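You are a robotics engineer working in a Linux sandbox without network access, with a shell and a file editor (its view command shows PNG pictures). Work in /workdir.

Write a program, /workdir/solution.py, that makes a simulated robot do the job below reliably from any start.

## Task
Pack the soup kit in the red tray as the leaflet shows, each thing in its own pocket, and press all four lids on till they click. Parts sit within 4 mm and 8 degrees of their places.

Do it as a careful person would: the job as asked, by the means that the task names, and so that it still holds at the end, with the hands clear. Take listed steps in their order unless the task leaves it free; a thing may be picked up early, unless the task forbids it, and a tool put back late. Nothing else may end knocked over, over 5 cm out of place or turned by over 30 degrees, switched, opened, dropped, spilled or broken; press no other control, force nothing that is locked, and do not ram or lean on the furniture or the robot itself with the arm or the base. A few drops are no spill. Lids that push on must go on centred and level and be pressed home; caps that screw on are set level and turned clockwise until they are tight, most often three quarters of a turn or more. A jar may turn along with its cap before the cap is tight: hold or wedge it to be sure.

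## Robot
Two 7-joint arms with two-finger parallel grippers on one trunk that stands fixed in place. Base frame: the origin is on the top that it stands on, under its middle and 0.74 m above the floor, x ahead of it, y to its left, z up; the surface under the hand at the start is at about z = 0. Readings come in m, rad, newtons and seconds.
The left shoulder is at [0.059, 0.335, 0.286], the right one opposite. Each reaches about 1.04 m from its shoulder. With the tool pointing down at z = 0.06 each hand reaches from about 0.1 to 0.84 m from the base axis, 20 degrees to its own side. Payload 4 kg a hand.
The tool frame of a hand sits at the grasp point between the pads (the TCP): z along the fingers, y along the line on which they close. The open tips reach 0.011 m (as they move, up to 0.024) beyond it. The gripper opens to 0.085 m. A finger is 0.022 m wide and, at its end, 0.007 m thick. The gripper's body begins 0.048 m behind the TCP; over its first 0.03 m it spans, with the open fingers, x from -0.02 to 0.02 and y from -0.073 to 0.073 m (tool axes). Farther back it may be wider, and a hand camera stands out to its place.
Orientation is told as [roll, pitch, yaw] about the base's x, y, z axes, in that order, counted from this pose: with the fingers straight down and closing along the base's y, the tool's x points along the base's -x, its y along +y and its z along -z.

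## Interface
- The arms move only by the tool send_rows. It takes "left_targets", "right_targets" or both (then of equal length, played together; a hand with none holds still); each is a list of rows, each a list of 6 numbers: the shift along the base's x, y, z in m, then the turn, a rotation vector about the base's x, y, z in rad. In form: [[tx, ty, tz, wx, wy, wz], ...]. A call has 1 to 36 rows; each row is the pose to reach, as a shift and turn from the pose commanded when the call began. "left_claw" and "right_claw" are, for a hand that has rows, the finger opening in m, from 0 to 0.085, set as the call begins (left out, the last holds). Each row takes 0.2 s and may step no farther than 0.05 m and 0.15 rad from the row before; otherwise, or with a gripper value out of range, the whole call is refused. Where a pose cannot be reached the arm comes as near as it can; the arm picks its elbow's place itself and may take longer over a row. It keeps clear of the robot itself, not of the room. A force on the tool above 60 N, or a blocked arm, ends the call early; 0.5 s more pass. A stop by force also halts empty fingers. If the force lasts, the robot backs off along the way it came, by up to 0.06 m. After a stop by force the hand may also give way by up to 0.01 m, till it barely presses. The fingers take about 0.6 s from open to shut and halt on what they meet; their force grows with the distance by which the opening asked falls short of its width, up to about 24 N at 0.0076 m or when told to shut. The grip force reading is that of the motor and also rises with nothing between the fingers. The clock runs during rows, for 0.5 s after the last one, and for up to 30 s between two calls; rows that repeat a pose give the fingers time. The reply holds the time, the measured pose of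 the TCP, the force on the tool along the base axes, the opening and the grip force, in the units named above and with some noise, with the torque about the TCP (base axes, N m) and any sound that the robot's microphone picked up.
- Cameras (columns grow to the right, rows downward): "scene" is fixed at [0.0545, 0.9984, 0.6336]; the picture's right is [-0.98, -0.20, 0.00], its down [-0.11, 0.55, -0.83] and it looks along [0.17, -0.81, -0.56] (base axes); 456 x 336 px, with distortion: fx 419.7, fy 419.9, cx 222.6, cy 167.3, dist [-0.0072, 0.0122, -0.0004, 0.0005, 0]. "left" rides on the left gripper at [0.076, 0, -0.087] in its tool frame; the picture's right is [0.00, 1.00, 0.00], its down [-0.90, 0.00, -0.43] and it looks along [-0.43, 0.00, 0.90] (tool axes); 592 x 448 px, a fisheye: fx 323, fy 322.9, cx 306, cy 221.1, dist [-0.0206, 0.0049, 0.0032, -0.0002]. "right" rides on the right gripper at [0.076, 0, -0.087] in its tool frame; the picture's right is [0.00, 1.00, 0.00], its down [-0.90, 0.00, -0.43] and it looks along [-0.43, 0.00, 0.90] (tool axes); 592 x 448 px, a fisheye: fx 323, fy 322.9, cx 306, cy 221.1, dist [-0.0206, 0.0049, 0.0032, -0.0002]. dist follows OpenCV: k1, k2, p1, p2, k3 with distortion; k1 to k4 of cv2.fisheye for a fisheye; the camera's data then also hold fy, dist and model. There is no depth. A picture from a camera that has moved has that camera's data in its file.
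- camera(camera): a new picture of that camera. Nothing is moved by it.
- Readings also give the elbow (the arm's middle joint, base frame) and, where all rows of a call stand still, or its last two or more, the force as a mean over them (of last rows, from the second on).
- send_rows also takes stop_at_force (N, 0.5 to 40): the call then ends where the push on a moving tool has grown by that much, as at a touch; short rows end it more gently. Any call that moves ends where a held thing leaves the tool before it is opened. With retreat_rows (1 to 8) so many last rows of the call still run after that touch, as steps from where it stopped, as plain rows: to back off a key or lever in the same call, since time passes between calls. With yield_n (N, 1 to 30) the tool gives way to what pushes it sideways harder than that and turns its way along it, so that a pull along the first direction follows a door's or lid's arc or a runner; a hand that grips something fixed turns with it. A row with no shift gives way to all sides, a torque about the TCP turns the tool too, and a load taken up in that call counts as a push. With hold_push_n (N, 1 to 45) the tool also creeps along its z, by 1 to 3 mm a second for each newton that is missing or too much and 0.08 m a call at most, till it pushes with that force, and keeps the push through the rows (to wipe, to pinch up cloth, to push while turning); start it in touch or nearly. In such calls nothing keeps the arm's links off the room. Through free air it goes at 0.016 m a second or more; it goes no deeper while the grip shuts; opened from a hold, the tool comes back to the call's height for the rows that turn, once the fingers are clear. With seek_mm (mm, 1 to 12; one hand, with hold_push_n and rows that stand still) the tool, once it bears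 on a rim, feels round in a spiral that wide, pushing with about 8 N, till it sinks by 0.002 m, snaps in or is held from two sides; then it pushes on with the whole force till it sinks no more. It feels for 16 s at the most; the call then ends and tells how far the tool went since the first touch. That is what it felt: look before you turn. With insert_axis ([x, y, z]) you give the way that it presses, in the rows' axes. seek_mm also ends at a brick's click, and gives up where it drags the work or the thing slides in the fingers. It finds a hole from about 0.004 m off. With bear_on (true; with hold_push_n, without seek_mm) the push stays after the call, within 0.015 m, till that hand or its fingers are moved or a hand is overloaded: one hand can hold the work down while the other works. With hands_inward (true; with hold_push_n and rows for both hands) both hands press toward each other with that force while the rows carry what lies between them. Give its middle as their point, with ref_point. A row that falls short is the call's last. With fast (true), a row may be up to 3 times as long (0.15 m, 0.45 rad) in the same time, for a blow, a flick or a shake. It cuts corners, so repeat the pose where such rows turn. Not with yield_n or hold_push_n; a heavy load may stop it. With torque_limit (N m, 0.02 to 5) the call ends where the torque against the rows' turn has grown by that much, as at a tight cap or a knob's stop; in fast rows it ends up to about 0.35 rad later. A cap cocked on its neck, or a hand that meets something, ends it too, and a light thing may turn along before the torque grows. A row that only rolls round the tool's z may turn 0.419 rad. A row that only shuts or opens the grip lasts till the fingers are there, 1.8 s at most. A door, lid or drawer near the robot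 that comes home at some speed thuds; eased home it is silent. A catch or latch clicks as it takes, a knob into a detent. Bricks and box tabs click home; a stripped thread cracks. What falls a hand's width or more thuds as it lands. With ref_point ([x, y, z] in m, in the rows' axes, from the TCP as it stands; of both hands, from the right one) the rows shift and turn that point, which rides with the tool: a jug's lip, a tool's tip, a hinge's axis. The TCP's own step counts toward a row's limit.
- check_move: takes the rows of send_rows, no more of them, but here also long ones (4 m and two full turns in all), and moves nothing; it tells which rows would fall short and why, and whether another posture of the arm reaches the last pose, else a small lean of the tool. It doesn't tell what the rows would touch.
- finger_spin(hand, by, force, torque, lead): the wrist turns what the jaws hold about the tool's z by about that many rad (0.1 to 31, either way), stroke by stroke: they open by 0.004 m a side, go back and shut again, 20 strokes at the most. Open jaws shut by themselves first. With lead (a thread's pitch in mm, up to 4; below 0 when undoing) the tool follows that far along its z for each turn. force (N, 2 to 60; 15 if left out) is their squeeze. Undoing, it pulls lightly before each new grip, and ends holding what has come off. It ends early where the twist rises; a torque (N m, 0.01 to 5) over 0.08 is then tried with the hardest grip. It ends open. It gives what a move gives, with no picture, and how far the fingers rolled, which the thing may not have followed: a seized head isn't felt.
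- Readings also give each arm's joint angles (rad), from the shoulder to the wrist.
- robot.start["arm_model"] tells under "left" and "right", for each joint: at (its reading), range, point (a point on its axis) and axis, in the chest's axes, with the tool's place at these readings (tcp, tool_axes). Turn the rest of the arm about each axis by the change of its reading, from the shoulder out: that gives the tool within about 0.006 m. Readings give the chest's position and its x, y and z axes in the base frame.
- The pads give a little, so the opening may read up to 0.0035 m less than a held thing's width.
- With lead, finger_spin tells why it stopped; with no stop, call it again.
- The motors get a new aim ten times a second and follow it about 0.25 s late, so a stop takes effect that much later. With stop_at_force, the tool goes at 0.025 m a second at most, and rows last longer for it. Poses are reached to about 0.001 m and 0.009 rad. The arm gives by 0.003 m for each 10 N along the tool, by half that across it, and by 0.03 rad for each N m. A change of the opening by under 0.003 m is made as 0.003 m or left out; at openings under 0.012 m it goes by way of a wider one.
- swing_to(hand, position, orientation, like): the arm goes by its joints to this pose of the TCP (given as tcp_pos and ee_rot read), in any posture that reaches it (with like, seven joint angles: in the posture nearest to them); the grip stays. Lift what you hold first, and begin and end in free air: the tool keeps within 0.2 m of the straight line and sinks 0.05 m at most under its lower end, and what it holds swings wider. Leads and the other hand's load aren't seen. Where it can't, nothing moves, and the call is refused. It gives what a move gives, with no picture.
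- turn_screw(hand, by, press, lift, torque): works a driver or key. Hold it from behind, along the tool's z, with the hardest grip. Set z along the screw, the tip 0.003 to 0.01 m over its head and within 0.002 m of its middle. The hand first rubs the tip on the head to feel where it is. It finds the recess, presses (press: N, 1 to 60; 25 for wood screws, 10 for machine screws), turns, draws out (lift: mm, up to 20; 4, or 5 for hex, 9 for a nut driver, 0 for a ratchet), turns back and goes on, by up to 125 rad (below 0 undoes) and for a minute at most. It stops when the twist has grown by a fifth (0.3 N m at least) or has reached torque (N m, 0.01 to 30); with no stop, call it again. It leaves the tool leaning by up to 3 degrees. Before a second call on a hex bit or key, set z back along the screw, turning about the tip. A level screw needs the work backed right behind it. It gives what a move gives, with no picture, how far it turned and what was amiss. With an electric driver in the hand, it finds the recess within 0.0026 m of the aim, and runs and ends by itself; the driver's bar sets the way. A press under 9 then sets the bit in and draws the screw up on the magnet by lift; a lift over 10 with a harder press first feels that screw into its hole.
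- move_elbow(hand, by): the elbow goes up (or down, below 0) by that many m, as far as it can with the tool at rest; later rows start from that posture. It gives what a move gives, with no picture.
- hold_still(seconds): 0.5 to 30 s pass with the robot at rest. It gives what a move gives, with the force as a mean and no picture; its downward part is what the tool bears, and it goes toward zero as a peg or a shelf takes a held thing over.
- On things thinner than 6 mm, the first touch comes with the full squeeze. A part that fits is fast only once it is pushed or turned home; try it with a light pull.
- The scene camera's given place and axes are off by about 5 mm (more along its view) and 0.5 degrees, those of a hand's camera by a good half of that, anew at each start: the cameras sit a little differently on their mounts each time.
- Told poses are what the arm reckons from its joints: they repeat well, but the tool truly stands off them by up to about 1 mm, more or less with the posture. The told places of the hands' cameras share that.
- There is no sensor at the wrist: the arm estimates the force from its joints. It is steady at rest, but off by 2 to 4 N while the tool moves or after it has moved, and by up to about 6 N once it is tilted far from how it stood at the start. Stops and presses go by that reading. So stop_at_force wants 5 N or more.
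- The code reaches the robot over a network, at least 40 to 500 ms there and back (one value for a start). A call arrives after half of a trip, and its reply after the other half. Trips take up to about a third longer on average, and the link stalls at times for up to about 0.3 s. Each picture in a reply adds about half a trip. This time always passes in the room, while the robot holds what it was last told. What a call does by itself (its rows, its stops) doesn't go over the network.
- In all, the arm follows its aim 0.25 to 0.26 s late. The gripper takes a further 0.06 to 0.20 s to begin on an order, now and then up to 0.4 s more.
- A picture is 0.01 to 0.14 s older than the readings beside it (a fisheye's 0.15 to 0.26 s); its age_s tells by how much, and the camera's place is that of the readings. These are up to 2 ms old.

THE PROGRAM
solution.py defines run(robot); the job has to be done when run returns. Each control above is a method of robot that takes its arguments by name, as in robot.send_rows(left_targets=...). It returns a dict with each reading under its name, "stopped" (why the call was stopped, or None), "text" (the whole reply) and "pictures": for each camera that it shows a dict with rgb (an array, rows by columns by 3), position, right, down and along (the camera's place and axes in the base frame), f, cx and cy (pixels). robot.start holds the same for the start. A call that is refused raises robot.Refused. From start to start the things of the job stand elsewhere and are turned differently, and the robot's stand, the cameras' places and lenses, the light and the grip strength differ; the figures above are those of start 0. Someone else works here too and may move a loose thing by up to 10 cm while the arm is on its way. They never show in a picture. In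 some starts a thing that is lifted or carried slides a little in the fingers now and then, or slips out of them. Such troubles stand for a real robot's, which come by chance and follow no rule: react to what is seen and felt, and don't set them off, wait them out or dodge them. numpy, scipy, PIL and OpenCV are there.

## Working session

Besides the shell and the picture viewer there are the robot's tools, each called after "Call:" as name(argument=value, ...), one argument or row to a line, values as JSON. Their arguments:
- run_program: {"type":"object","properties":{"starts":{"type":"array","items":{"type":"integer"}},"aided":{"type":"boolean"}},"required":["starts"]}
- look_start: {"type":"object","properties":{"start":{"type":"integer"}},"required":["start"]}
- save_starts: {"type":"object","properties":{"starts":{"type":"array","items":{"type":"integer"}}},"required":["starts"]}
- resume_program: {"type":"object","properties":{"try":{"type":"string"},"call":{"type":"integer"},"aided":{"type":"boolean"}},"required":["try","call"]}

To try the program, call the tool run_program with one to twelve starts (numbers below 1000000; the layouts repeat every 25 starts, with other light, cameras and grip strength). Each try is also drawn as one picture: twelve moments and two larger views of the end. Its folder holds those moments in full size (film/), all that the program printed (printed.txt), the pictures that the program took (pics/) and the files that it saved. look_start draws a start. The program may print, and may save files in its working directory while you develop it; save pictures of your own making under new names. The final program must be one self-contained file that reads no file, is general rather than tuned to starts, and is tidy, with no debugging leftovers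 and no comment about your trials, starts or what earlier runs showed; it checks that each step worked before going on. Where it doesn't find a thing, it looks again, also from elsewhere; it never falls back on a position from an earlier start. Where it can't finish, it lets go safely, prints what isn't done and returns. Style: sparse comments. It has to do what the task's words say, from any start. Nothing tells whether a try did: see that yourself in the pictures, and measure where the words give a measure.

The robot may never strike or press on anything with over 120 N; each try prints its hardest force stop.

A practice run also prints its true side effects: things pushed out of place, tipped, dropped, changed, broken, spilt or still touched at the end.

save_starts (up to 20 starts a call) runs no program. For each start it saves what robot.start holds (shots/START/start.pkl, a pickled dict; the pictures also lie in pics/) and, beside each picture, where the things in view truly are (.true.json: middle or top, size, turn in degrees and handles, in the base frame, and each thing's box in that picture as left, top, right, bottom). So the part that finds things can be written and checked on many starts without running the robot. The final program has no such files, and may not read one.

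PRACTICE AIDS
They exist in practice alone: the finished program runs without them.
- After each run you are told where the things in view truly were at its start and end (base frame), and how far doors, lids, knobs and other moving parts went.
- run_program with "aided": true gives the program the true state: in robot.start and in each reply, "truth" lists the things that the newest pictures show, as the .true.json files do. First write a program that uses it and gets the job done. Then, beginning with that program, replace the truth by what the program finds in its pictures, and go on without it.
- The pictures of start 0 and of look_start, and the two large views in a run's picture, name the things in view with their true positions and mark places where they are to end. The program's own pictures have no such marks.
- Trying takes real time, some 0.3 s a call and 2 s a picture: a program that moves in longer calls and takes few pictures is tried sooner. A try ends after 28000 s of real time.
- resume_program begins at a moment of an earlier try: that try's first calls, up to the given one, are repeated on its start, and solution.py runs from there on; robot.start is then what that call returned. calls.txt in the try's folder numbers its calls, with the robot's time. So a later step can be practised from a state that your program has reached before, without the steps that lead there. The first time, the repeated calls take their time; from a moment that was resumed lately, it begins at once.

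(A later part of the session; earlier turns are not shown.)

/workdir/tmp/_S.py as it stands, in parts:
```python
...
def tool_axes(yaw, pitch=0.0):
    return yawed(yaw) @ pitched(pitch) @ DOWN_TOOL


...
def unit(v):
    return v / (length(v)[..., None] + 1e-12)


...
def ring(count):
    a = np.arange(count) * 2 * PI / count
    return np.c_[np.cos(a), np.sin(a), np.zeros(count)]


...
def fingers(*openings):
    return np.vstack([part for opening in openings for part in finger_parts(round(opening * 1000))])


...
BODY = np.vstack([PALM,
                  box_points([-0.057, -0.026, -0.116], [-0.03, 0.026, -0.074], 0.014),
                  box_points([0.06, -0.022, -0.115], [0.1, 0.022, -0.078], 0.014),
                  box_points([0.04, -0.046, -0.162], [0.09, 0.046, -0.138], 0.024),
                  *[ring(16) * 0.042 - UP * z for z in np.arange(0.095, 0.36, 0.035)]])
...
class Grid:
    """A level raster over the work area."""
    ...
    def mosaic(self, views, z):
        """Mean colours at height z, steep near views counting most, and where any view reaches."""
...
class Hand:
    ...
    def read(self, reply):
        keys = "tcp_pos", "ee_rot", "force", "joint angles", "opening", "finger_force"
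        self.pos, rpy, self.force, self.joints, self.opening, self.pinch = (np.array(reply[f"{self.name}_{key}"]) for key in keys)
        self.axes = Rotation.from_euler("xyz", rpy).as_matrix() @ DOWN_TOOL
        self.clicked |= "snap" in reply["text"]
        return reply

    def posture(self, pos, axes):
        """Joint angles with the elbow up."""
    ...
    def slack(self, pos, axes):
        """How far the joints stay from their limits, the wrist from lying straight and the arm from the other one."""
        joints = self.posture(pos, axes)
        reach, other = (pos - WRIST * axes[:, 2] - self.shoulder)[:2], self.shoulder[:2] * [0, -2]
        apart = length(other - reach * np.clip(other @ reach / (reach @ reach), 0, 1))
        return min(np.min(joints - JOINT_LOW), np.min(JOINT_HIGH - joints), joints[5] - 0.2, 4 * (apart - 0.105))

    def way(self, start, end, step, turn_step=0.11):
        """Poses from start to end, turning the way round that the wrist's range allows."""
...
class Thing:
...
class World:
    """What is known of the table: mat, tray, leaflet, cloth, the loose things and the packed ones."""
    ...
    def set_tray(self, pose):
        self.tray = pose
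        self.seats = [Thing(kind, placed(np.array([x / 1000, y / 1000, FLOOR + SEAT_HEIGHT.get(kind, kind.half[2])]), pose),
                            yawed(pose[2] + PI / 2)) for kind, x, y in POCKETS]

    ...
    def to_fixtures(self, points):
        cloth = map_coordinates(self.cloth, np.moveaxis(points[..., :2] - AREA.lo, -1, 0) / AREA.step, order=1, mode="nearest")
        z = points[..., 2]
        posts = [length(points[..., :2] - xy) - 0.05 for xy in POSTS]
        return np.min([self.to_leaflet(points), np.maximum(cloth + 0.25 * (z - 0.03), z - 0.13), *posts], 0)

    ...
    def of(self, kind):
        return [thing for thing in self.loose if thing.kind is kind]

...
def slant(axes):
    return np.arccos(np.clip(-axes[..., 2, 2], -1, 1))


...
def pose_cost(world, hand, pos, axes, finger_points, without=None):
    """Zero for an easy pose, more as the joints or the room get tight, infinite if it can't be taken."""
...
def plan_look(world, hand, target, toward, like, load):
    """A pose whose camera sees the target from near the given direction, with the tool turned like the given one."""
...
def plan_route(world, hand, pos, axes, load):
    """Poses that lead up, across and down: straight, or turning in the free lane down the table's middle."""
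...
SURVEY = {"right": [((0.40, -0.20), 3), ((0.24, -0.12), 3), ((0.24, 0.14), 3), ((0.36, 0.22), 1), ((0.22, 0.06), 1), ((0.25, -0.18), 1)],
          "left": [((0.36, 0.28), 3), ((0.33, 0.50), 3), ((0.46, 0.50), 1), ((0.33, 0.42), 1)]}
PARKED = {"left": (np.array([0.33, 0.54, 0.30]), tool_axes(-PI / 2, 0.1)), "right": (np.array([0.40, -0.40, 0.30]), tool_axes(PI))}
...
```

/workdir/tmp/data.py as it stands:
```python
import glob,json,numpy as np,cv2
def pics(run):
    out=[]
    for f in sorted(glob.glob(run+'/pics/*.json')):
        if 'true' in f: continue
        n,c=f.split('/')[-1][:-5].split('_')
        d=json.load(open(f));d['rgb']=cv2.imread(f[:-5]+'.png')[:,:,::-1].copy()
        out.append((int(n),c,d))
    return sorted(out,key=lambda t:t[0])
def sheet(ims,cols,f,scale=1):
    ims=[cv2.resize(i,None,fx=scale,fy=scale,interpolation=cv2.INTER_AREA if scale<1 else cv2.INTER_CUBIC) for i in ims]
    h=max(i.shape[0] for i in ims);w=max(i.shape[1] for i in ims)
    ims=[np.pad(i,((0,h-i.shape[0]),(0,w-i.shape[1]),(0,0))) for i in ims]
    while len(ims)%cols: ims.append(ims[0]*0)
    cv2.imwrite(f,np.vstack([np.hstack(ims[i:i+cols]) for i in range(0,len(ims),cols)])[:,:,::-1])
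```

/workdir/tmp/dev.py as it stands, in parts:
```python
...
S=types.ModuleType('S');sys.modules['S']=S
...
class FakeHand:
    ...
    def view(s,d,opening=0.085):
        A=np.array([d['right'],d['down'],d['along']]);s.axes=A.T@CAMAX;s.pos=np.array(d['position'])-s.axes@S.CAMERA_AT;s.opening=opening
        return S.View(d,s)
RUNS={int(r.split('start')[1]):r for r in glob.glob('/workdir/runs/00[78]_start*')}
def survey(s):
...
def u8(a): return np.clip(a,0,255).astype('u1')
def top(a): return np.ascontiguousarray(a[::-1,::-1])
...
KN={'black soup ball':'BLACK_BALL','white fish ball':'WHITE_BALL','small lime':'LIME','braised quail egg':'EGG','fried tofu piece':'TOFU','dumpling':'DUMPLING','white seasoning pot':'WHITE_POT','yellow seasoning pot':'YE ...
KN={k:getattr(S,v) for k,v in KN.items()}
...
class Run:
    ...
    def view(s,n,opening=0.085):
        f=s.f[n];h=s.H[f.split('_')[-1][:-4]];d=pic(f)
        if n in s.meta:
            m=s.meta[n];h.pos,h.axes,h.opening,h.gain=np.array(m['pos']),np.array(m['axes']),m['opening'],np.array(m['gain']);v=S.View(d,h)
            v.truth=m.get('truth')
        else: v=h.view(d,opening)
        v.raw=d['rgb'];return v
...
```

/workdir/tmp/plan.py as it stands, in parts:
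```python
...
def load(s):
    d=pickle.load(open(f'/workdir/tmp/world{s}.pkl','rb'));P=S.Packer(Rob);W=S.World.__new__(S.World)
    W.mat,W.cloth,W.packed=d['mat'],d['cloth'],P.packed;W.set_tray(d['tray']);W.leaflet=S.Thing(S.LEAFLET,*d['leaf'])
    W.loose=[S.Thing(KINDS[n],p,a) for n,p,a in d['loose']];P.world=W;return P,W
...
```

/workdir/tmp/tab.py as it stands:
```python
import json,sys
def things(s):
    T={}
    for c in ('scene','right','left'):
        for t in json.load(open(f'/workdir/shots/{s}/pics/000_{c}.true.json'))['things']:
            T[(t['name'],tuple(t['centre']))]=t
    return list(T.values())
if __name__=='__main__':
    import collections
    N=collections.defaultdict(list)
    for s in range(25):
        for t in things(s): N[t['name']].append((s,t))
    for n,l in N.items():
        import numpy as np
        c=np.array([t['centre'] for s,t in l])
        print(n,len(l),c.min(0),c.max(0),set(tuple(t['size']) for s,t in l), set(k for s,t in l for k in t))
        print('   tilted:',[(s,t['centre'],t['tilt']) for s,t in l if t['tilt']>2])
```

```bash
cd /workdir && awk '/transfer 4/,/transfer 6/' runs/044_start13/log.txt | grep -v "settle\|grip" | cut -c1-200 | head -90; echo; awk '/transfer 4/,/transfer 6/' runs/044_start9/log.txt | grep -v "settle\|grip" | cut -c1-200 | head -90
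```

```text
 254  570.9  transfer 4
 254  570.9   plan [<right off [-3.   0.  19.4] pitch 0>, [[118.9  33.6  23.9], ax(yaw 150 slant 0)], True] 
 254  570.9   use right
 261  586.5   locate <pot lid [115.7  34.5   4.5] tilt 0 yaw 0 s0.50> 
 261  586.5   plan [<right off [-3.   0.  19.4] pitch 0>, [[118.3  33.   23.9], ax(yaw 150 slant 0)], True] 
 261  586.5   pick <pot lid [115.7  34.5   4.5] tilt 0 yaw 0 s0.50> <right off [-3.   0.  19.4] pitch 0> [118.3  33.   23.9] ax(yaw 150 slant 0)
 272  603.8    fit in pick <pot lid [116.5  34.4   4.5] tilt 0 yaw 0 s0.55> moved [ 0.8 -0.1  0. ] colour 0.00 
 274  612.9    lower True to [118.3  33.   23.9] at [118.1  32.2  23.7] ax(yaw 150 slant 0) F [1.2 0.6 0.4] open 58.0/0.0N 
 276  617.9   press_on 4
 279  622.9    fit in check_hold <pot lid [364.6 128.1  98.5] tilt 0 yaw 150 s0.72> moved [ 0.   0.  -1.8] colour 0.00 
 279  622.9    fit in aim <yellow pot [432.6  87.2  26. ] tilt 0 yaw 90 s0.90> moved [-1.  -1.7  0. ] colour 0.18  | true yellow seasoning pot [0.4 1.8 3. ]
 286  634.9    bring [[434.9  89.5  56.4], ax(yaw -135 slant 0)] 
 287  638.0     SLIDE yellow seasoning pot [ 1.9 -1.6 18.4] tilt 12
 287  638.0    lower True to [434.9  89.5  66.4] at [435.2  89.   66.8] ax(yaw -135 slant 0) F [ 2.2 -0.4  0.2] open 44.9/40.6N 
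 291  644.4     SLIDE yellow seasoning pot [ 0.9 -0.7 14.5] tilt 12
 292  646.3    lower False to [434.9  89.5  59.4] at [435.   90.3  62.7] ax(yaw -135 slant 1) F [ 1.2 -2.   4.9] open 44.9/40.8N 
 295  652.1     SLIDE yellow seasoning pot [-2.4 -0.9 16.9] tilt 1
 295  652.1    lower False to [435.8  90.5  59.4] at [436.7  90.3  62.3] ax(yaw -135 slant 0) F [-0.6 -1.6  5.7] open 44.9/40.2N 
 298  657.8     SLIDE yellow seasoning pot [ 0.7 -1.3 17.2] tilt 2
 298  657.8    lower False to [433.9  88.5  59.4] at [434.8  88.8  62.6] ax(yaw -135 slant 0) F [ 3.2 -0.8  4.3] open 44.9/40.2N 
 305  668.6    lower False to [436.2  89.1  59.4] at [436.1  89.8  62. ] ax(yaw -135 slant 0) F [-0.6 -0.7  5.9] open 44.9/40.5N 
 312  679.6     SLIDE yellow seasoning pot [-0.1  1.6 17.2] tilt 1
 313  681.5    lower False to [433.5  89.8  59.4] at [434.3  90.5  62.4] ax(yaw -135 slant 0) F [ 1.5 -2.1  5.8] open 44.9/40.2N 
 321  693.7     SLIDE yellow seasoning pot [ 0.4 -1.2 15.4] tilt 3
 321  693.7    lower False to [435.2  88.1  59.4] at [435.7  88.8  61.8] ax(yaw -135 slant 1) F [ 0.2 -0.2  4.1] open 44.9/40.5N 
 329  705.8     SLIDE yellow seasoning pot [-1.   0.4 16.8] tilt 1
 329  705.8    lower False to [434.5  90.8  59.4] at [435.6  90.5  62.2] ax(yaw -135 slant 0) F [ 0.9 -1.1  6.7] open 44.9/40.3N 
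 333  712.9    lower False to [434.9  89.5  59.4] at [435.3  89.5  61.9] ax(yaw -135 slant 0) F [ 0.6 -1.9  3.2] open 44.9/40.3N 
 334  714.6    turn_over
 339  725.6     REFUSED swing_to it found no way there; nothing moved
 339  725.6  PRINT Trouble: it found no way there; nothing moved
 339  725.6  recover
 339  725.6   set_aside <pot lid [115.7  34.5   4.5] tilt 0 yaw 0 s0.50>
 343  735.8    bring [[253.2  50.   33.9], ax(yaw 180 slant 0)] 
 345  743.1    lower True to [253.2  50.   33.9] at [252.7  49.5  34.3] ax(yaw 180 slant 0) F [ 1.9 -1.5  1. ] open 44.9/40.4N 
 345  743.1    let_go
 349  752.5  survey [-12.1  17.6   0. ]
 410  888.5     found 15 of 15 trli(420,-184,31)0.62 eg(415,331,21)0.82 li(351,435,13)0.79 blba(142,191,13)0.77 to(417,262,22)0.74 blba(246,309,23)0.71 blba(147,356,13)0.70 du(473,228,24)0.65 du(470,3
 410  888.5  transfer 4
 410  888.5   plan [<left off [ 3.   0.  19.4] pitch 0>, [[249.1  47.3  33.9], ax(yaw -90 slant 0)], True] 
 410  888.5   use left
 414  924.0   locate <pot lid [247.6  50.2  14.5] tilt 0 yaw 0 s0.64> 
 414  924.0   plan [<left off [ 3.   0.  19.4] pitch 0>, [[247.6  47.2  33.9], ax(yaw -90 slant 0)], True] 
 414  924.0   pick <pot lid [247.6  50.2  14.5] tilt 0 yaw 0 s0.64> <left off [ 3.   0.  19.4] pitch 0> [247.6  47.2  33.9] ax(yaw -90 slant 0)
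 418  931.4    fit in pick <pot lid [248.6  50.5  14.5] tilt 0 yaw 0 s0.73> moved [1.  0.3 0. ] colour 0.00 
 420  940.1    lower True to [247.6  47.2  33.9] at [248.3  46.9  33.8] ax(yaw -90 slant 0) F [ 2.  -0.7  0.5] open 58.4/0.1N 
 422  944.9   press_on 4
 426  950.2    fit in check_hold <pot lid [381.7  36.1  99.1] tilt 0 yaw -135 s0.69> moved [ 0.   0.  -1.7] colour 0.00 
 426  950.2    fit in aim <yellow pot [431.7  87.6  26. ] tilt 0 yaw 90 s0.90> moved [-1.8  0.4  0. ] colour 0.12  | true yellow seasoning pot [-0.7  0.4 -0. ]
 428  953.9    bring [[429.   86.1  56.2], ax(yaw -150 slant 0)] 
 429  957.2    lower True to [429.   86.1  66.2] at [428.7  86.1  65.5] ax(yaw -150 slant 0) F [ 0.5  0.4 -0.8] open 45.6/40.5N 
 436  967.2     SLIDE yellow seasoning pot [ 0.4 -0.2 14.6] tilt 0
 436  967.2    lower True to [429.   86.1  59.2] at [429.   86.3  59.8] ax(yaw -150 slant 0) F [0.9 1.3 1. ] open 45.6/40.7N 
 437  968.7    SLIDE yellow seasoning pot [ 0.6 -0.5 12. ] tilt 0
 439  972.0    HEARD snap
 439  972.0    let_go
 441  976.8  transfer 5
 441  976.8   plan [<left off [ 0.   0.  19.4] pitch 12>, [[ 211.8 -303.8   32.9], ax(yaw -119 slant 4)], False] 
 441  976.8   use left
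 455 1009.5   locate <pot lid [ 211.  -300.7   11.4] tilt 18 yaw -1 s0.48> 
 455 1009.5   plan [<left off [-3.   0.  19.4] pitch 12>, [[ 210.3 -305.9   30.3], ax(yaw 64 slant 8)], False] 
 455 1009.5   pick <pot lid [ 211.  -300.7   11.4] tilt 18 yaw -1 s0.48> <left off [-3.   0.  19.4] pitch 12> [ 210.3 -305.9   30.3] ax(yaw 64 slant 8)
 462 1021.4    fit in pick <pot lid [ 211.8 -301.4   11.4] tilt 18 yaw -1 s0.52> moved [ 0.8 -0.7  0. ] colour 0.00 
 464 1031.7    lower True to [ 210.3 -305.9   30.3] at [ 210.7 -305.8   29.9] ax(yaw 64 slant 7) F [ 0.5 -0.5 -0.9] open 58.4/0.1N 
 467 1037.9   set_aside <pot lid [ 211.  -300.7   11.4] tilt 18 yaw -1 s0.48>
 472 1046.1    bring [[ 290.9 -128.4   35.2], ax(yaw 60 slant 12)] 
 474 1053.5    lower True to [ 290.9 -128.4   35.2] at [ 290.8 -128.5   36.1] ax(yaw 60 slant 12) F [-0.3 -0.1  0.3] open 45.2/41.1N 
 474 1053.5    let_go
 476 1058.5  transfer 5
 476 1058.5   plan [<left off [ 0.   0.  19.4] pitch 0>, [[ 290.  -130.    34.6], ax(yaw 60 slant 0)], True] 
 476 1058.5   use left
 481 1064.7   locate <pot lid [ 291.5 -130.6   14.5] tilt 0 yaw 0 s0.69> 
 481 1064.7   plan [<left off [ 0.   0.  19.4] pitch 0>, [[ 291.5 -130.6   33.9], ax(yaw 45 slant 0)], True] 
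 481 1064.7   pick <pot lid [ 291.5 -130.6   14.5] tilt 0 yaw 0 s0.69> <left off [ 0.   0.  19.4] pitch 0> [ 291.5 -130.6   33.9] ax(yaw 45 slant 0)
 487 1073.1    fit in pick <pot lid [ 289.9 -130.5   14.5] tilt 0 yaw 0 s0.71> moved [-1.6  0.1  0. ] colour 0.00 
 488 1080.0    lower True to [ 291.5 -130.6   33.9] at [ 292.  -131.    33.9] ax(yaw 45 slant 0) F [0.6 0.2 1. ] open 58.0/0.0N 
 490 1084.8   press_on 5
 493 1090.0    fit in check_hold <pot lid [487.   83.4  99.6] tilt 0 yaw 45 s0.55> moved [ 0.   0.  -1.3] colour 0.00 
 493 1090.0    fit in aim <blue pot [433.6  29.1  26. ] tilt 0 yaw 90 s0.93> moved [ 0.1 -0.1  0. ] colour 0.13  | true blue seasoning pot [-0.6  0.9 -0. ]
 495 1094.0    bring [[433.6  29.1  56.8], ax(yaw 45 slant 0)] 
 496 1097.0    lower True to [433.6  29.1  66.8] at [434.2  29.5  67.2] ax(yaw 45 slant 0) F [0.2 0.  0.1] open 45.2/40.7N 
 504 1108.3     SLIDE blue seasoning pot [ 0.5  0.1 16.4] tilt 2
 504 1108.3    lower False to [433.6  29.1  59.8] at [433.4  29.3  62.2] ax(yaw 45 slant 0) F [-0.7  0.7  4.8] open 45.2/40.6N 
 513 1122.0     SLIDE blue seasoning pot [-0.5 -0.4 14.6] tilt 0
 513 1122.0    lower True to [432.6  28.1  59.8] at [432.4  28.   60.4] ax(yaw 45 slant 0) F [ 0.2 -0.6  0.7] open 45.2/39.7N 
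 514 1123.5    SLIDE blue seasoning pot [-0.4 -0.  11.9] tilt 0
 516 1127.0    HEARD snap
 516 1127.0    let_go
 518 1132.1  transfer 6

 304  552.2  transfer 4
 304  552.2   plan [<left off [ 0.   0.  22.2] pitch 0>, [[218.1 -90.3  33.9], ax(yaw -90 slant 0)], True] 
 304  552.2   use left
 318  579.4   locate <pot lid [219.7 -89.6  14.5] tilt 0 yaw 0 s0.65> 
 318  579.4   plan [<left off [ 0.   0.  19.4] pitch 0>, [[219.7 -89.6  33.9], ax(yaw -165 slant 0)], True] 
 318  579.4   pick <pot lid [219.7 -89.6  14.5] tilt 0 yaw 0 s0.65> <left off [ 0.   0.  19.4] pitch 0> [219.7 -89.6  33.9] ax(yaw -165 slant 0)
 324  586.5    fit in pick <pot lid [219.9 -89.   14.5] tilt 0 yaw 0 s0.70> moved [0.3 0.6 0. ] colour 0.00 
 325  592.8    lower True to [219.7 -89.6  33.9] at [220.1 -88.6  33.4] ax(yaw -165 slant 0) F [0.5 0.2 0.4] open 58.4/0.1N 
 329  598.8   press_on 4
 332  603.2    fit in check_hold <pot lid [377.6 133.7 102.4] tilt 0 yaw -135 s0.69> moved [0.  0.  1.5] colour 0.00 
 332  603.2    fit in aim <yellow pot [431.2 191.2  26. ] tilt 0 yaw 90 s0.90> moved [0.1 4.  0. ] colour 0.12  | true yellow seasoning pot [-0.2 -0.2 -0. ]
 332  603.2  PRINT Trouble: there is no room to set the pot lid down
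 332  603.2  recover
 332  603.2   set_aside <pot lid [219.7 -89.6  14.5] tilt 0 yaw 0 s0.65>
 335  607.7    bring [[289.9   9.9  33.6], ax(yaw -135 slant 0)] 
 337  614.6    lower True to [289.9   9.9  33.6] at [290.   10.2  33.9] ax(yaw -135 slant 0) F [-0.8  0.5 -0.2] open 45.5/43.4N 
 337  614.6    let_go
 341  622.4  survey [-12.1  17.6   0. ]
 403  740.7     found 15 of 15 trli(419,-83,31)0.60 li(348,592,13)0.83 eg(574,419,11)0.80 blba(163,329,13)0.74 blba(230,482,23)0.74 blba(263,170,23)0.73 to(483,516,22)0.71 to(390,331,22)0.68 du(402,41
 403  740.7  transfer 4
 403  740.7   plan [<left off [ 0.   0.  19.4] pitch 0>, [[290.3   8.5  33.9], ax(yaw -135 slant 0)], True] 
 403  740.7   use left
 408  778.0   locate <pot lid [290.    8.   14.5] tilt 0 yaw 0 s0.68> 
 408  778.0   plan [<left off [ 0.   0.  19.4] pitch 0>, [[290.    8.   33.9], ax(yaw -135 slant 0)], True] 
 408  778.0   pick <pot lid [290.    8.   14.5] tilt 0 yaw 0 s0.68> <left off [ 0.   0.  19.4] pitch 0> [290.    8.   33.9] ax(yaw -135 slant 0)
 412  782.9    fit in pick <pot lid [289.8  10.   14.5] tilt 0 yaw 0 s0.70> moved [-0.2  2.   0. ] colour 0.00 
 414  791.1    lower True to [290.    8.   33.9] at [289.8   8.   34.7] ax(yaw -135 slant 0) F [-0.2 -0.6  0. ] open 58.4/0.1N 
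 416  795.2   press_on 4
 419  798.3    fit in check_hold <pot lid [378.3 135.4  97.8] tilt 0 yaw -135 s0.69> moved [ 0.   0.  -2.1] colour 0.00 
 419  798.3    fit in aim <yellow pot [431.3 191.4  26. ] tilt 0 yaw 90 s0.89> moved [-0.4  2.7  0. ] colour 0.12  | true yellow seasoning pot [-0.3 -0.4 -0. ]
 426  808.2    bring [[431.5 191.2  57. ], ax(yaw -45 slant 0)] 
 427  810.9    lower True to [431.5 191.2  67. ] at [431.5 191.   66.6] ax(yaw -45 slant 0) F [-0.5 -0.5  1.1] open 45.5/43.8N 
 430  815.3     SLIDE yellow seasoning pot [-0.2 -0.8 17.3] tilt 0
 431  816.8    lower False to [431.5 191.2  60. ] at [431.6 190.6  63.3] ax(yaw -45 slant 0) F [-1.2 -1.   1.2] open 45.5/43.7N 
 436  824.1     SLIDE yellow seasoning pot [-1.2 -0.6 13.3] tilt 3
 436  824.1    lower True to [430.5 192.2  60. ] at [430.8 192.2  60.3] ax(yaw -45 slant 0) F [-0.7 -0.9 -1.7] open 45.5/44.5N 
 439  828.0    HEARD snap
 439  828.0    let_go
 441  832.6  transfer 5
 441  832.6   plan [<left off [ 0.   0.  19.4] pitch 0>, [[ 147.  -233.2   23.9], ax(yaw -135 slant 0)], True] 
 441  832.6   use left
 448  845.6   locate <pot lid [ 147.6 -231.2    4.5] tilt 0 yaw 0 s0.41> 
 448  845.6   plan [<left off [-3.   0.  19.4] pitch 0>, [[ 150.6 -231.2   23.9], ax(yaw 180 slant 0)], True] 
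 448  845.6   pick <pot lid [ 147.6 -231.2    4.5] tilt 0 yaw 0 s0.41> <left off [-3.   0.  19.4] pitch 0> [ 150.6 -231.2   23.9] ax(yaw 180 slant 0)
 453  853.1    fit in pick <pot lid [ 148.  -232.     4.5] tilt 0 yaw 0 s0.69> moved [ 0.4 -0.8  0. ] colour 0.00 
 455  861.2    lower True to [ 150.6 -231.2   23.9] at [ 150.2 -231.5   24.4] ax(yaw -180 slant 0) F [-1.5 -1.  -1.4] open 58.4/0.0N 
 457  865.3   press_on 5
 460  871.5    fit in check_hold <pot lid [363.4 170.3  99.3] tilt 0 yaw 150 s0.64> moved [ 0.   0.  -0.7] colour 0.00 
 460  871.5    fit in aim <blue pot [431.9 133.2  26. ] tilt 0 yaw 90 s0.92> moved [0.2 2.4 0. ] colour 0.08  | true blue seasoning pot [-0.9 -0.2 -0. ]
 462  877.5    bring [[430.1 131.4  56.9], ax(yaw 45 slant 0)] 
 463  880.2    lower True to [430.1 131.4  66.9] at [430.2 131.3  66.7] ax(yaw 45 slant 0) F [-1.  -0.1 -0.2] open 45.2/43.9N 
 465  883.5     SLIDE blue seasoning pot [ 1.1 -0.2 17.3] tilt 0
 466  885.0    lower False to [430.1 131.4  59.9] at [430.1 130.8  63. ] ax(yaw 45 slant 1) F [-1.1 -0.6  0.3] open 45.2/43.4N 
 472  892.8     SLIDE blue seasoning pot [-0.5 -1.  14.3] tilt 0
 472  892.8    lower True to [429.2 130.4  59.9] at [429.2 130.6  60.2] ax(yaw 45 slant 0) F [ 0.   0.7 -0.8] open 45.2/43.8N 
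 473  893.9    SLIDE blue seasoning pot [-0.2 -0.2 12.1] tilt 0
 475  896.6    HEARD snap
 475  896.6    let_go
 477  901.2  transfer 6
```

```bash
cd /workdir && python3 - <<'E'
import re,glob
# pot placement and lid probing statistics
for r in sorted(glob.glob('runs/04[34]_start*')+glob.glob('runs/029_start*')):
    L=open(r+'/log.txt').read().splitlines();out=[];cur=None
    for l in L:
        m=re.search(r'(put_in|press_on) (\d+)',l)
        if m:
            cur=[m[1][:2]+m[2]];
            if int(m[2])<6 or int(m[2])==18: out.append(cur)
        elif 'let_go' in l or 'PRINT' in l: cur=None
        m=re.search(r'lower (\w+) to \[(.*?)\] at \[(.*?)\]',l)
        if m and cur is not None:
            cur.append('%.1f'%(float(m[3].split()[2])-float(m[2].split()[2])))
    print(r[5:],' | '.join(c[0]+' '+' '.join(c[2:]) for c in out))
E
```

```text
029_start1 pu0 0.3 | pu1 0.3 | pu2 0.4 | pr3 2.3 0.3 | pr4 0.7 | pr5 0.2
029_start10 
029_start2 
029_start21 pu0 -0.2 | pu1 0.1 | pu2 -0.6 | pr3 -0.6 | pr4  | pr4 3.2 3.2 3.1 3.3 3.3 3.1 3.3 3.0 | pr4 3.3 3.2 3.1 3.3 3.1 3.3 3.2 3.3 | pr4 2.9 3.0 2.8 3.0 3.0 3.1 2.9 2.9
029_start3 pu0 0.0 | pu1 0.8 | pu2 0.4 | pr3 0.4 | pr4 0.3 | pr5 -0.9
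029_start6 pu0 -0.3 | pu1 0.1 | pu2 -0.1 | pr3 0.0 | pr4 -0.3 | pr5 3.0 -0.3
029_start7 pu0 0.0 | pu1 0.7 | pu2 0.6 | pr3 2.0 2.5 0.3 | pr4 -0.3 | pr5 0.1
029_start9 pu0 0.0 | pu1 0.6 | pu2 0.3 | pr3 0.5 | pr4 -0.7 | pr5 0.4
043_start12 
043_start14 
044_start11 pu0 -0.2 | pu1 0.0 | pu2 -0.5 | pr3 0.2 | pr4 0.2 | pr5 0.0 | pr18 -0.3
044_start13 pu0 -0.1 | pu1 2.6 | pu2 0.0 | pr3 2.7 -0.1 | pr4 3.3 2.9 3.2 2.6 3.0 2.4 2.8 2.5 | pr4 0.6 | pr5 2.4 0.6 | pr18 0.0
044_start15 pu0 0.1 | pu1 0.8 | pu2 -0.2 | pr3 -0.3 | pr4 -0.2 | pr5 0.2 | pr18 0.0
044_start16 pu0 -0.6 | pu1  | pu1 0.5 | pu2 -0.6 | pr3 -0.4 | pr4 3.1 -0.1 | pr5 2.3 -0.2 | pr18 2.0 2.0 5.0 1.8
044_start19 pu0 -0.3 | pu1 0.5 | pu2 -0.6 | pr3 -0.3 | pr4 -0.7 | pr5 -0.1 | pr18 -0.8
044_start3 pu0 -0.1 | pu1 0.1 | pu2 -0.2 | pr3 0.1 | pr4 -0.7 | pr5 0.4 | pr18 -0.3
044_start4 pu0 0.3 | pu1 -0.2 | pu2 0.0 | pr3 -0.3 | pr4 2.2 2.0 2.4 3.1 -0.4 | pr5 0.2 | pr18 0.1
044_start9 pu0 -0.5 | pu1 -0.1 | pu2 0.0 | pr3 2.5 2.4 2.7 2.7 2.9 2.3 2.6 0.3 | pr4  | pr4 3.3 0.3 | pr5 3.1 0.3 | pr18 -0.1
```

```bash
cd /workdir/tmp && cat > cov.py <<'E'
from dev import *
R=Run('/workdir/runs/'+sys.argv[1])
n0=int(sys.argv[2]);n1=int(sys.argv[3])
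V=[R.view(n) for n in R.meta if n0<=n<=n1]
G=S.Grid((-0.05,-0.6),(0.75,0.9),0.0015)
rgb,seen=G.mosaic(V,0.015)
im=top(u8(rgb*seen[...,None]))
pr=lambda p:tuple((np.array(im.shape[:2])-1-(np.array(p)-G.lo)/G.step)[::-1].astype(int))
for y in np.arange(-0.5,0.9,0.1): cv2.line(im,pr((-0.05,y)),pr((0.75,y)),(255,255,0),1);cv2.putText(im,'%.1f'%y,pr((-0.03,y)),0,.4,(255,255,0))
for x in np.arange(0,0.75,0.1): cv2.line(im,pr((x,-0.6)),pr((x,0.9)),(255,255,0),1);cv2.putText(im,'%.1f'%x,pr((x,0.89)),0,.4,(255,255,0))
for v in V: cv2.circle(im,pr(v.pos[:2]),4,(255,0,255) if v.hand.name=='left' else (0,255,255),-1)
cv2.imwrite('o.png',im[:,:,::-1])
E
python3 cov.py 044_start19 289 353; grep -n "found" ../runs/044_start19/log.txt | cut -c1-600
```

```text
5:  84  154.8     found 19 of 19 trli(419,-182,31)0.60 whpo(254,80,23)0.82 eg(493,291,21)0.81 li(361,393,23)0.79 yepo(148,-64,13)0.74 blba(133,269,13)0.73 blba(229,382,23)0.73 blba(229,305,23)0.72 to(404,223,22)0.70 du(471,230,24)0.62 blpo(162,173,13)0.59 to(442,307,22)0.47 du(461,454,14)t89 0.28 whba(310,234,23)0.84 whba(147,85,13)0.67 whba(156,362,13)0.66 poli(69,-89,4)0.63 poli(177,22,8)t12 0.48 poli(173,-327,4)0.36
181: 353  692.3     found 13 of 14 trli(419,-182,31)0.62 li(361,393,23)0.79 eg(493,291,21)0.76 blba(133,269,13)0.73 blba(229,305,23)0.72 blba(229,382,23)0.72 to(404,223,22)0.66 to(442,308,22)0.65 du(471,230,24)0.58 du(461,454,14)t89 0.28 whba(310,234,23)0.84 whba(156,362,13)0.69 whba(147,85,13)0.68
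188: 416  841.5     found 14 of 14 trli(419,-182,31)0.59 eg(494,291,21)0.79 li(361,393,23)0.78 blba(229,381,23)0.73 blba(133,269,13)0.72 blba(229,305,23)0.72 to(403,223,22)0.67 du(470,229,24)0.57 to(442,308,22)0.50 du(461,454,14)t89 0.31 whba(310,234,23)0.83 whba(156,362,13)0.67 whba(147,85,13)0.66 poli(220,-407,4)0.37
```

View /workdir/tmp/o.png

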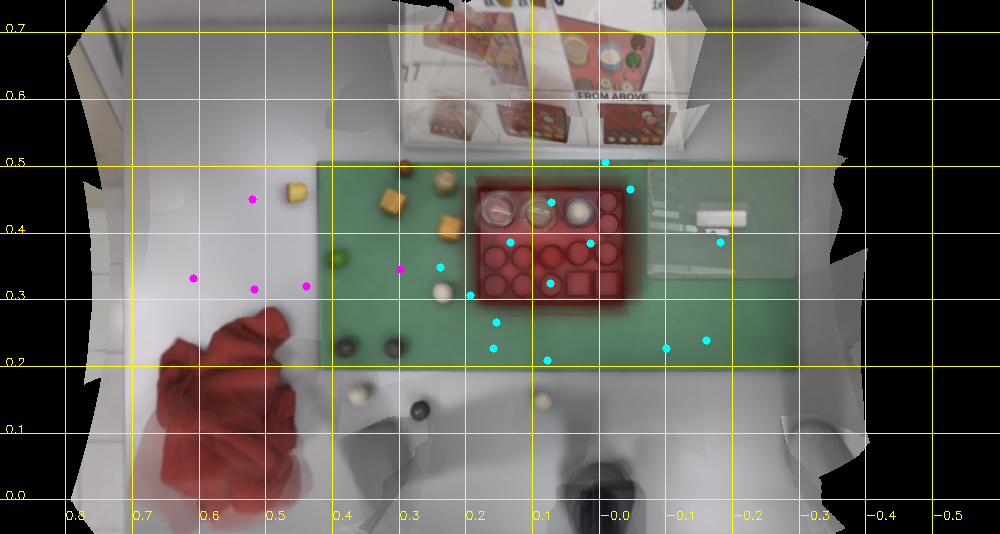

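```bash
cd /workdir/tmp && python3 - <<'E'
from dev import *
class H(S.Hand):
    def __init__(s,n): s.name=n;s.side=1 if n=='left' else -1;s.shoulder=S.SHOULDER*[1,s.side,1]
h=H('right')
for xy,q in S.SURVEY['right']+[((0.32,-0.38),3),((0.32,-0.38),1),((0.30,-0.36),1),((0.34,-0.36),2),((0.3,-0.36),2),((0.36,-0.36),0)]:
    ax=S.tool_axes(-q*np.pi/2,0.25);p=np.r_[xy,0.32]-ax@S.CAMERA_AT
    print(xy,q,'look dir',(ax@[-0.43,0,0.9]).round(2),'slack %.2f'%h.slack(p,ax),h.posture(p,ax))
E
grep -n "leant\|hardest" ../runs/045_start9/texts.txt | head; grep -n "egg" ../runs/045_start9/log.txt | cut -c1-200 | tail -12; sed -n 1,3p ../runs/045_start9/calls.txt
```

```text
(0.4, -0.2) 3 look dir [-0.    0.19 -0.98] slack 0.74 [ 0.65  0.38  0.    1.72  0.21  1.2  -2.31]
(0.24, -0.12) 3 look dir [-0.    0.19 -0.98] slack 0.34 [ 1.08  0.29  0.    1.86  0.12  1.22 -2.71]
(0.24, 0.14) 3 look dir [-0.    0.19 -0.98] slack 0.20 [ 1.28  0.84  0.    0.88  0.07  1.66 -2.85]
(0.36, 0.22) 1 look dir [ 0.   -0.19 -0.98] slack 0.77 [ 0.95  0.57  0.    1.4  -0.17  0.97  0.7 ]
(0.22, 0.06) 1 look dir [ 0.   -0.19 -0.98] slack 0.45 [ 1.02  0.13  0.    2.08 -0.19  0.73  0.68]
(0.25, -0.18) 1 look dir [ 0.   -0.19 -0.98] slack 0.18 [ 0.11 -0.15  0.    2.35 -0.31  0.94  1.64]
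(0.32, -0.38) 3 look dir [-0.    0.19 -0.98] slack 0.36 [ 0.29  0.05  0.    2.17  0.28  1.02 -2.03]
(0.32, -0.38) 1 look dir [ 0.   -0.19 -0.98] slack 0.48 [-0.6   0.15  0.    2.05 -0.23  1.1   2.3 ]
(0.3, -0.36) 1 look dir [ 0.   -0.19 -0.98] slack 0.40 [-0.58  0.09  0.    2.13 -0.24  1.08  2.28]
(0.34, -0.36) 2 look dir [-0.19 -0.   -0.98] slack 0.11 [-0.2  -0.25  0.    2.42 -0.07  0.73  0.24]
(0.3, -0.36) 2 look dir [-0.19 -0.   -0.98] slack 0.05 [-0.26 -0.38  0.    2.48 -0.09  0.8   0.32]
(0.36, -0.36) 0 look dir [ 0.19  0.   -0.98] slack -0.03 [-0.07  0.39  0.    1.71  0.02  1.29 -3.08]
1:116 send_rows ['the left wrist leant on something, up to 34 N', 'hardest press of base, trunk or arm so far: 33 N', 'stops so far: 1', 'stopped in row 9 (left hand): the arm was blocked (hand on something outside); the commanded pose is now the measured one']
2:117 send_rows ['hardest press of base, trunk or arm so far: 33 N', 'stops so far: 1']
3:118 send_rows ['hardest press of base, trunk or arm so far: 33 N', 'stops so far: 1']
4:120 send_rows ['hardest press of base, trunk or arm so far: 33 N', 'stops so far: 1']
5:121 send_rows ['hardest press of base, trunk or arm so far: 33 N', 'stops so far: 1']
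6:122 send_rows ['hardest press of base, trunk or arm so far: 33 N', 'stops so far: 1']
7:124 send_rows ['hardest press of base, trunk or arm so far: 33 N', 'stops so far: 1']
8:126 send_rows ['hardest press of base, trunk or arm so far: 33 N', 'stops so far: 1']
9:128 send_rows ['hardest press of base, trunk or arm so far: 33 N', 'stops so far: 1']
10:130 send_rows ['hardest press of base, trunk or arm so far: 33 N', 'stops so far: 1']
18: 115  233.7  locate <egg [574.9 419.1  11.5] tilt 0 yaw 0 s0.82> | true braised quail egg [-0.9 -0.1  0.5] 
1 1.6 s send_rows
2 3.1 s send_rows
3 8.1 s swing_to
```

```bash
cd /workdir/tmp && ls *.py | tr '\n' ' '; grep -ln "world.*pkl\|pickle.load" *.py; sed -n 1,30p ../runs/045_start9/log.txt | cut -c1-220; ls ../runs/045_start9 ../runs/045_start9/film
```

```text
_S.py a.py b.py ba.py c.py cam.py cov.py data.py dbg.py det.py dev.py e1.py e2.py e3.py e4.py e5.py ed.py g1.py g2.py g3.py g4.py g5.py g6.py g7.py g8.py last.py lib0.py lib1.py mk.py mkworlds.py mont.py mont2.py off.py plan.py r1.py r2.py r3.py sil.py sil2.py sil3.py sil4.py sil5.py t1.py t2.py tab.py tr.py cam.py
dbg.py
mkworlds.py
mont.py
mont2.py
plan.py
   0    0.0  survey [0. 0. 0.]
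   1    1.6   grip 85.0 -> at [405.8 523.  316.8] ax(yaw 0 slant 0) F [ 0.   0.1 -0.1] open 85.1/0.0N 
   2    3.1   grip 85.0 -> at [375.7  22.  316.8] ax(yaw -0 slant 0) F [0. 0. 0.] open 85.1/0.0N 
  84  150.2     found 19 of 19 trli(419,-83,31)0.59 li(348,592,13)0.81 eg(574,419,11)0.80 yepo(213,63,23)0.79 blba(163,329,13)0.74 blba(230,482,23)0.73 blba(263,170,23)0.72 to(391,331,22)0.71 to(484,516,20)t4 0.70 du(402
  84  150.2  plan [<left off [ 0.  0. 19.] pitch 0>, [[348.2 592.   32. ], ax(yaw -135 slant 0)], True] 
  84  150.2  use left
  85  182.4  grip 38.6 -> at [330.2 367.8 216.7] ax(yaw -90 slant 14) F [-0.3 -0.4 -0.8] open 38.9/0.0N 
  88  185.3  locate <lime [348.5 592.3  13. ] tilt 0 yaw 0 s0.85> | true small lime [-0.5 -0.3  0. ] 
  92  191.7  BALL lime [0.34853, 0.59228, 0.013] miss 3 dist 170
  95  196.3  BALL lime [0.34853, 0.59228, 0.013] miss 3 dist 170
  98  200.4  BALL lime [0.34853, 0.59228, 0.013] miss 16 dist 198
 102  206.6  BALL lime [0.34853, 0.59228, 0.013] miss 27 dist 173
 107  220.2  BALL lime [0.34853, 0.59228, 0.013] miss 25 dist 173
 110  224.9  BALL lime [0.34853, 0.59228, 0.013] miss 3 dist 170
 110  224.9  plan [<left off [ 0.  0. 19.] pitch 0>, [[574.5 419.4  30.5], ax(yaw 75 slant 0)], True] 
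 110  224.9  use left
 111  228.4  grip 35.2 -> at [353.4 583.9 102.8] ax(yaw 120 slant 34) F [-0.2 -0.9  0.1] open 35.6/0.2N 
 115  233.7  locate <egg [574.9 419.1  11.5] tilt 0 yaw 0 s0.82> | true braised quail egg [-0.9 -0.1  0.5] 
 116  237.7  STOPPED stopped in row 9 (left hand): the arm was blocked (hand on something outside); the commanded pose is now the measured one
 116  237.7  PRINT Trouble stopped in row 9 (left hand): the arm was blocked (hand on something outside); the commanded pose is now the measured one
 116  237.7  plan [<right off [-3.  0. 19.] pitch 12>, [[170.2 329.4  31. ], ax(yaw 180 slant 12)], False] 
 116  237.7  use right
 120  251.7  grip 40.0 -> at [ 399.7 -400.   300. ] ax(yaw 180 slant 0) F [-1.1  0.4 -1.3] open 40.3/0.1N 
 125  261.3  locate <black ball [163.1 329.7  13. ] tilt 0 yaw 0 s0.74> | true black soup ball [-1.1  0.3  0. ] 
 129  266.9  BALL black ball [0.16312, 0.3297, 0.013] miss 17 dist 230
 132  269.8  BALL black ball [0.16312, 0.3297, 0.013] miss 42 dist 189
 135  272.2  BALL black ball [0.16312, 0.3297, 0.013] miss 50 dist 170
 137  273.2  BALL black ball [0.16312, 0.3297, 0.013] miss 50 dist 170
 139  274.2  BALL black ball [0.16312, 0.3297, 0.013] miss 49 dist 170
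 144  286.6  BALL black ball [0.16312, 0.3297, 0.013] miss 4 dist 169
../runs/045_start9:
calls.txt
film
film.png
log.txt
pics
printed.txt
solution.py
texts.txt
views.jsonl
world84.pkl

../runs/045_start9/film:
00_0s.png
01_30s.png
02_64s.png
03_93s.png
04_114s.png
05_147s.png
06_219s.png
07_259s.png
08_311s.png
09_374s.png
10_469s.png
11_532s.png
```

```bash
cd /workdir/tmp && cat plan.py | head -40; cat > q.py <<'E'
from dev import *
import pickle
def load_world(f):
    d=pickle.load(open(f,'rb'));w=S.World.__new__(S.World)
    K={k.name:k for k in list(KN.values())+[S.HANDLE]}
    w.loose=[S.Thing(K[n],p,a) for n,p,a in d['loose']];w.strays=[];w.packed=set(d['packed']);w.set_tray(d['tray']);w.mat=d['mat'];w.cloth=d['cloth'];w.leaflet=S.Thing(S.LEAFLET,*d['leaf'])
    return w
class H(S.Hand):
    def __init__(s,n,pos=None,axes=None,opening=0.04):
        s.name=n;s.side=1 if n=='left' else -1;s.shoulder=S.SHOULDER*[1,s.side,1]
        s.pos,s.axes=S.PARKED[n] if pos is None else (np.array(pos),np.array(axes));s.opening=opening
if __name__=='__main__':
    w=load_world('/workdir/runs/045_start9/world84.pkl');R=Run('/workdir/runs/045_start9');m=R.meta[115]
    h=H('left',m['pos'],m['axes'],m['opening'])
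    print(w.leaflet.pos,w.leaflet.axes)
    egg=w.of(S.EGG)[0]
    pose=S.plan_look(w,h,egg.pos,S.unit(S.UP+1.15*S.ring(6)[0]),h.axes,S.NOTHING)
    route=S.plan_route(w,h,*pose,S.NOTHING)
    a=(h.pos,h.axes)
    for b in route:
        print('stop',b[0],'slant',np.degrees(S.slant(b[1])),'z',b[1][:,2])
        for p,ax in zip(*h.way(a,b,0.035)):
            body=p+S.BODY@ax.T
            print('   ',p,ax[:,2],'room %.3f'%w.to_fixtures(body).min(),'cost %.1f'%S.pose_cost(w,h,p,ax,S.fingers(0.035)),h.posture(p,ax))
        a=b
E
python3 q.py
```

```text
from dev import *
import pickle,time
class Rob:
    start={'text':''}
    for n,p in (('left',[.33,.54,.3]),('right',[.4,-.4,.3])):
        start.update({f'{n}_tcp_pos':p,f'{n}_ee_rot':[0,0,-np.pi/2 if n=='left' else np.pi],f'{n}_force':[0,0,0],f'{n}_joint angles':[0]*7,f'{n}_opening':.05})
KINDS={k.name:k for k in vars(S).values() if isinstance(k,S.Kind)}
def load(s):
    d=pickle.load(open(f'/workdir/tmp/world{s}.pkl','rb'));P=S.Packer(Rob);W=S.World.__new__(S.World)
    W.mat,W.cloth,W.packed=d['mat'],d['cloth'],P.packed;W.set_tray(d['tray']);W.leaflet=S.Thing(S.LEAFLET,*d['leaf'])
    W.loose=[S.Thing(KINDS[n],p,a) for n,p,a in d['loose']];P.world=W;return P,W
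deg=lambda a:int(round(np.degrees(a)))
if __name__=='__main__':
  verbose=sys.argv[1]=='v'
  for s in map(int,sys.argv[2:]):
    P,W=load(s);print('start',s)
    for i in range(19):
        kind=S.POCKETS[i][0];th=min(W.of(kind),key=lambda t:S.length(t.pos[:2]-W.tray[:2]))
        for k in range(3):
            t0=time.time()
            try: g,pick,direct=P.plan(th,i,[P.hand,P.left if P.hand is P.right else P.right])
            except S.Trouble as e: print('  FAIL',i,e,th.pos,deg(th.tilt));W.loose.remove(th);break
            P.hand=h=g.hand
            pc=S.pose_cost(W,h,*pick,S.fingers(S.spread(kind,False)),th)
            lp=S.plan_look(W,h,th.pos,S.UP,pick[1],S.NOTHING);cam=lp[0]+lp[1]@S.CAMERA_AT
            W.loose.remove(th)
            c,put=S.plan_put(W,g,S.seat_options(W,i) if direct else S.spare_options(W,th),pick[1])
            mid=put[0]+put[1]@g.offset
            gap=W.room_round(put[0]+S.fingers(S.squeeze(kind)[1],S.spread(kind,True))@put[1].T)
            h.pos,h.axes=pick[0]+S.UP*.05,pick[1];r=S.plan_route(W,h,put[0]+S.UP*.04,put[1],g.points());h.pos,h.axes=put[0]+S.UP*.04,put[1]
            if verbose or pc>1.5 or time.time()-t0>8 or not direct or S.slant(pick[1])>.1: print('  %2d %-10s'%(i,kind.name),(th.pos[:2]*1000).round(),'tilt',deg(th.tilt),h.name[0],'slant',deg(S.slant(pick[1])),'pc %.1f'%pc,'look',deg(np.arccos(S.unit(cam-th.pos)[2])),deg(S.angle_between(lp[1],pick[1])),'off',(g.offset*1000).round()[::2],'|','put' if direct else 'STAGE',((mid-(W.seats[i].pos if direct else 0))*1000).round(1),'yaw',deg(S.heading(put[1]@S.DOWN_TOOL)),'slant',deg(S.slant(put[1])),'c %.1f gap %.1f'%(c,gap*1000),'legs',len(r),'t %.1f'%(time.time()-t0))
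            if direct: break
            th=S.Thing(kind,mid-S.UP*.001,put[1]@g.axes.T);W.loose.append(th)
        P.packed.add(i)
[0.6  0.16 0.13] [[ 0.5   0.   -0.87]
 [-0.    1.    0.  ]
 [ 0.87  0.    0.5 ]]
stop [0.59 0.49 0.09] slant 0.1718873385412696 z [ 0. -0. -1.]
    [0.59 0.49 0.09] [ 0. -0. -1.] room 0.037 cost 0.0 [-0.3   0.79  0.    1.38 -0.    0.96  2.13]
stop [0.65 0.49 0.09] slant 17.188733853924724 z [-0.21 -0.21 -0.96]
    [0.6  0.49 0.09] [-0.02 -0.03 -1.  ] room 0.038 cost 0.0 [-0.3   0.83  0.    1.31 -0.02  1.04  2.21]
    [0.61 0.49 0.09] [-0.05 -0.05 -1.  ] room 0.039 cost 0.0 [-0.31  0.86  0.    1.24 -0.04  1.11  2.29]
    [0.61 0.49 0.09] [-0.08 -0.08 -0.99] room 0.041 cost 0.0 [-0.31  0.9   0.    1.16 -0.06  1.18  2.37]
    [0.62 0.49 0.09] [-0.1  -0.11 -0.99] room 0.043 cost 0.0 [-0.32  0.94  0.    1.07 -0.07  1.26  2.44]
    [0.63 0.49 0.09] [-0.13 -0.13 -0.98] room 0.046 cost 0.0 [-0.32  0.99  0.    0.98 -0.09  1.34  2.51]
    [0.63 0.49 0.09] [-0.16 -0.16 -0.97] room 0.050 cost 0.0 [-0.33  1.04  0.    0.88 -0.1   1.42  2.58]
    [0.64 0.49 0.09] [-0.18 -0.18 -0.97] room 0.054 cost 0.0 [-0.33  1.09  0.    0.77 -0.11  1.51  2.64]
    [0.65 0.49 0.09] [-0.21 -0.21 -0.96] room 0.059 cost 0.0 [-0.33  1.15  0.    0.65 -0.13  1.61  2.71]
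stop [0.65 0.49 0.09] slant 17.188733853924724 z [-0.21 -0.21 -0.96]
    [0.65 0.49 0.09] [-0.21 -0.21 -0.96] room 0.059 cost 0.0 [-0.33  1.15  0.    0.65 -0.13  1.61  2.71]
```

```bash
cd /workdir/tmp && grep -h "short" ../runs/045_*/texts.txt | cut -c1-400 | head; grep -n "falls short" -B3 ../runs/045_*/log.txt | cut -c1-200; python3 - <<'E'
import pickle
d=pickle.load(open('/workdir/shots/0/start.pkl','rb'))
print(d.keys())
for j in d['arm_model']['left']['joints'] if isinstance(d['arm_model']['left'],dict) and 'joints' in d['arm_model']['left'] else [d['arm_model']['left']]: print(j)
E
```

```text
163 send_rows ['left hand out of reach, approached as far as the arm can: row 3 (row 3: joint 4 at its end (1 is at the shoulder); short by 0.003 m and 0.017 rad)']
165 send_rows ['left hand out of reach, approached as far as the arm can: row 2 (row 2: joint 4 at its end (1 is at the shoulder); short by 0.01 m and 0.07 rad)']
167 send_rows ['left hand out of reach, approached as far as the arm can: row 1 (row 1: joint 4 at its end (1 is at the shoulder); short by 0.006 m and 0.035 rad)']
161 send_rows ['left hand out of reach, approached as far as the arm can: row 3 (row 3: joint 4 at its end (1 is at the shoulder); short by 0.004 m and 0.035 rad)']
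163 send_rows ['left hand out of reach, approached as far as the arm can: row 1 (row 1: joint 4 at its end (1 is at the shoulder); short by 0.004 m and 0.035 rad)']
165 send_rows ['left hand out of reach, approached as far as the arm can: row 1 (row 1: joint 4 at its end (1 is at the shoulder); short by 0.004 m and 0.035 rad)']
../runs/045_start1/log.txt-30- 153  301.9  BALL black ball [0.15691, 0.46037, 0.013] miss 12 dist 170
../runs/045_start1/log.txt-31- 158  309.8  BALL black ball [0.15691, 0.46037, 0.013] miss 8 dist 220
../runs/045_start1/log.txt-32- 162  315.3  BALL black ball [0.15691, 0.46037, 0.013] miss 15 dist 237
../runs/045_start1/log.txt:33: 167  327.1  PRINT Trouble the arm falls short of its aim
--
../runs/045_start21/log.txt-30- 153  295.9  BALL black ball [0.13837, 0.4754, 0.013] miss 12 dist 178
../runs/045_start21/log.txt-31- 156  300.3  BALL black ball [0.13837, 0.4754, 0.013] miss 13 dist 227
../runs/045_start21/log.txt-32- 160  306.7  BALL black ball [0.13837, 0.4754, 0.013] miss 15 dist 194
../runs/045_start21/log.txt:33: 165  320.5  PRINT Trouble the arm falls short of its aim
dict_keys(['stopped', 'text', 't', 'left_tcp_pos', 'left_ee_rot', 'left_force', 'left_torque', 'left_opening', 'left_finger_force', 'left_joint angles', 'left_elbow', 'right_tcp_pos', 'right_ee_rot', 'right_force', 'right_torque', 'right_opening', 'right_finger_force', 'right_joint angles', 'right_elbow', 'chest position', 'chest axes', 'pictures', 'arm_model'])
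{'at': [-0.14277, 0.10228, 0.45763, 1.68337, -0.0459, 1.36642, -2.53387], 'range': [[-3.05433, 3.05433], [-2.19911, 2.19911], [-3.05433, 3.05433], [0.03491, 2.53073], [-3.05433, 3.05433], [-2.04204, 2.04204], [-3.05433, 3.05433]], 'point': [[0.06, 0.33, -0.1283], [0.0592, 0.3353, 0.0], [0.0796, 0.3447, 0.2093], [0.1044, 0.3425, 0.4183], [0.2756, 0.4538, 0.3758], [0.3608, 0.5128, 0.3543], [0.361, 0.5127, 0.1868]], 'axis': [[0.0, 0.0, -1.0], [-0.1423, 0.9898, 0.0], [0.1011, 0.0145, 0.9948], [-0.5627, 0.8254, 0.0451], [0.8039, 0.5591, -0.2028], [-0.571, 0.821, 0.0002], [0.0001, 0.0003, -1.0]], 'slides': [False, False, False, False, False, False, False], 'tcp': [0.361, 0.5128, 0.0448], 'tool_axes': [[-1.0, 0.0001, -0.0001], [0.0001, 1.0, 0.0003], [0.0001, 0.0003, -1.0]]}
```

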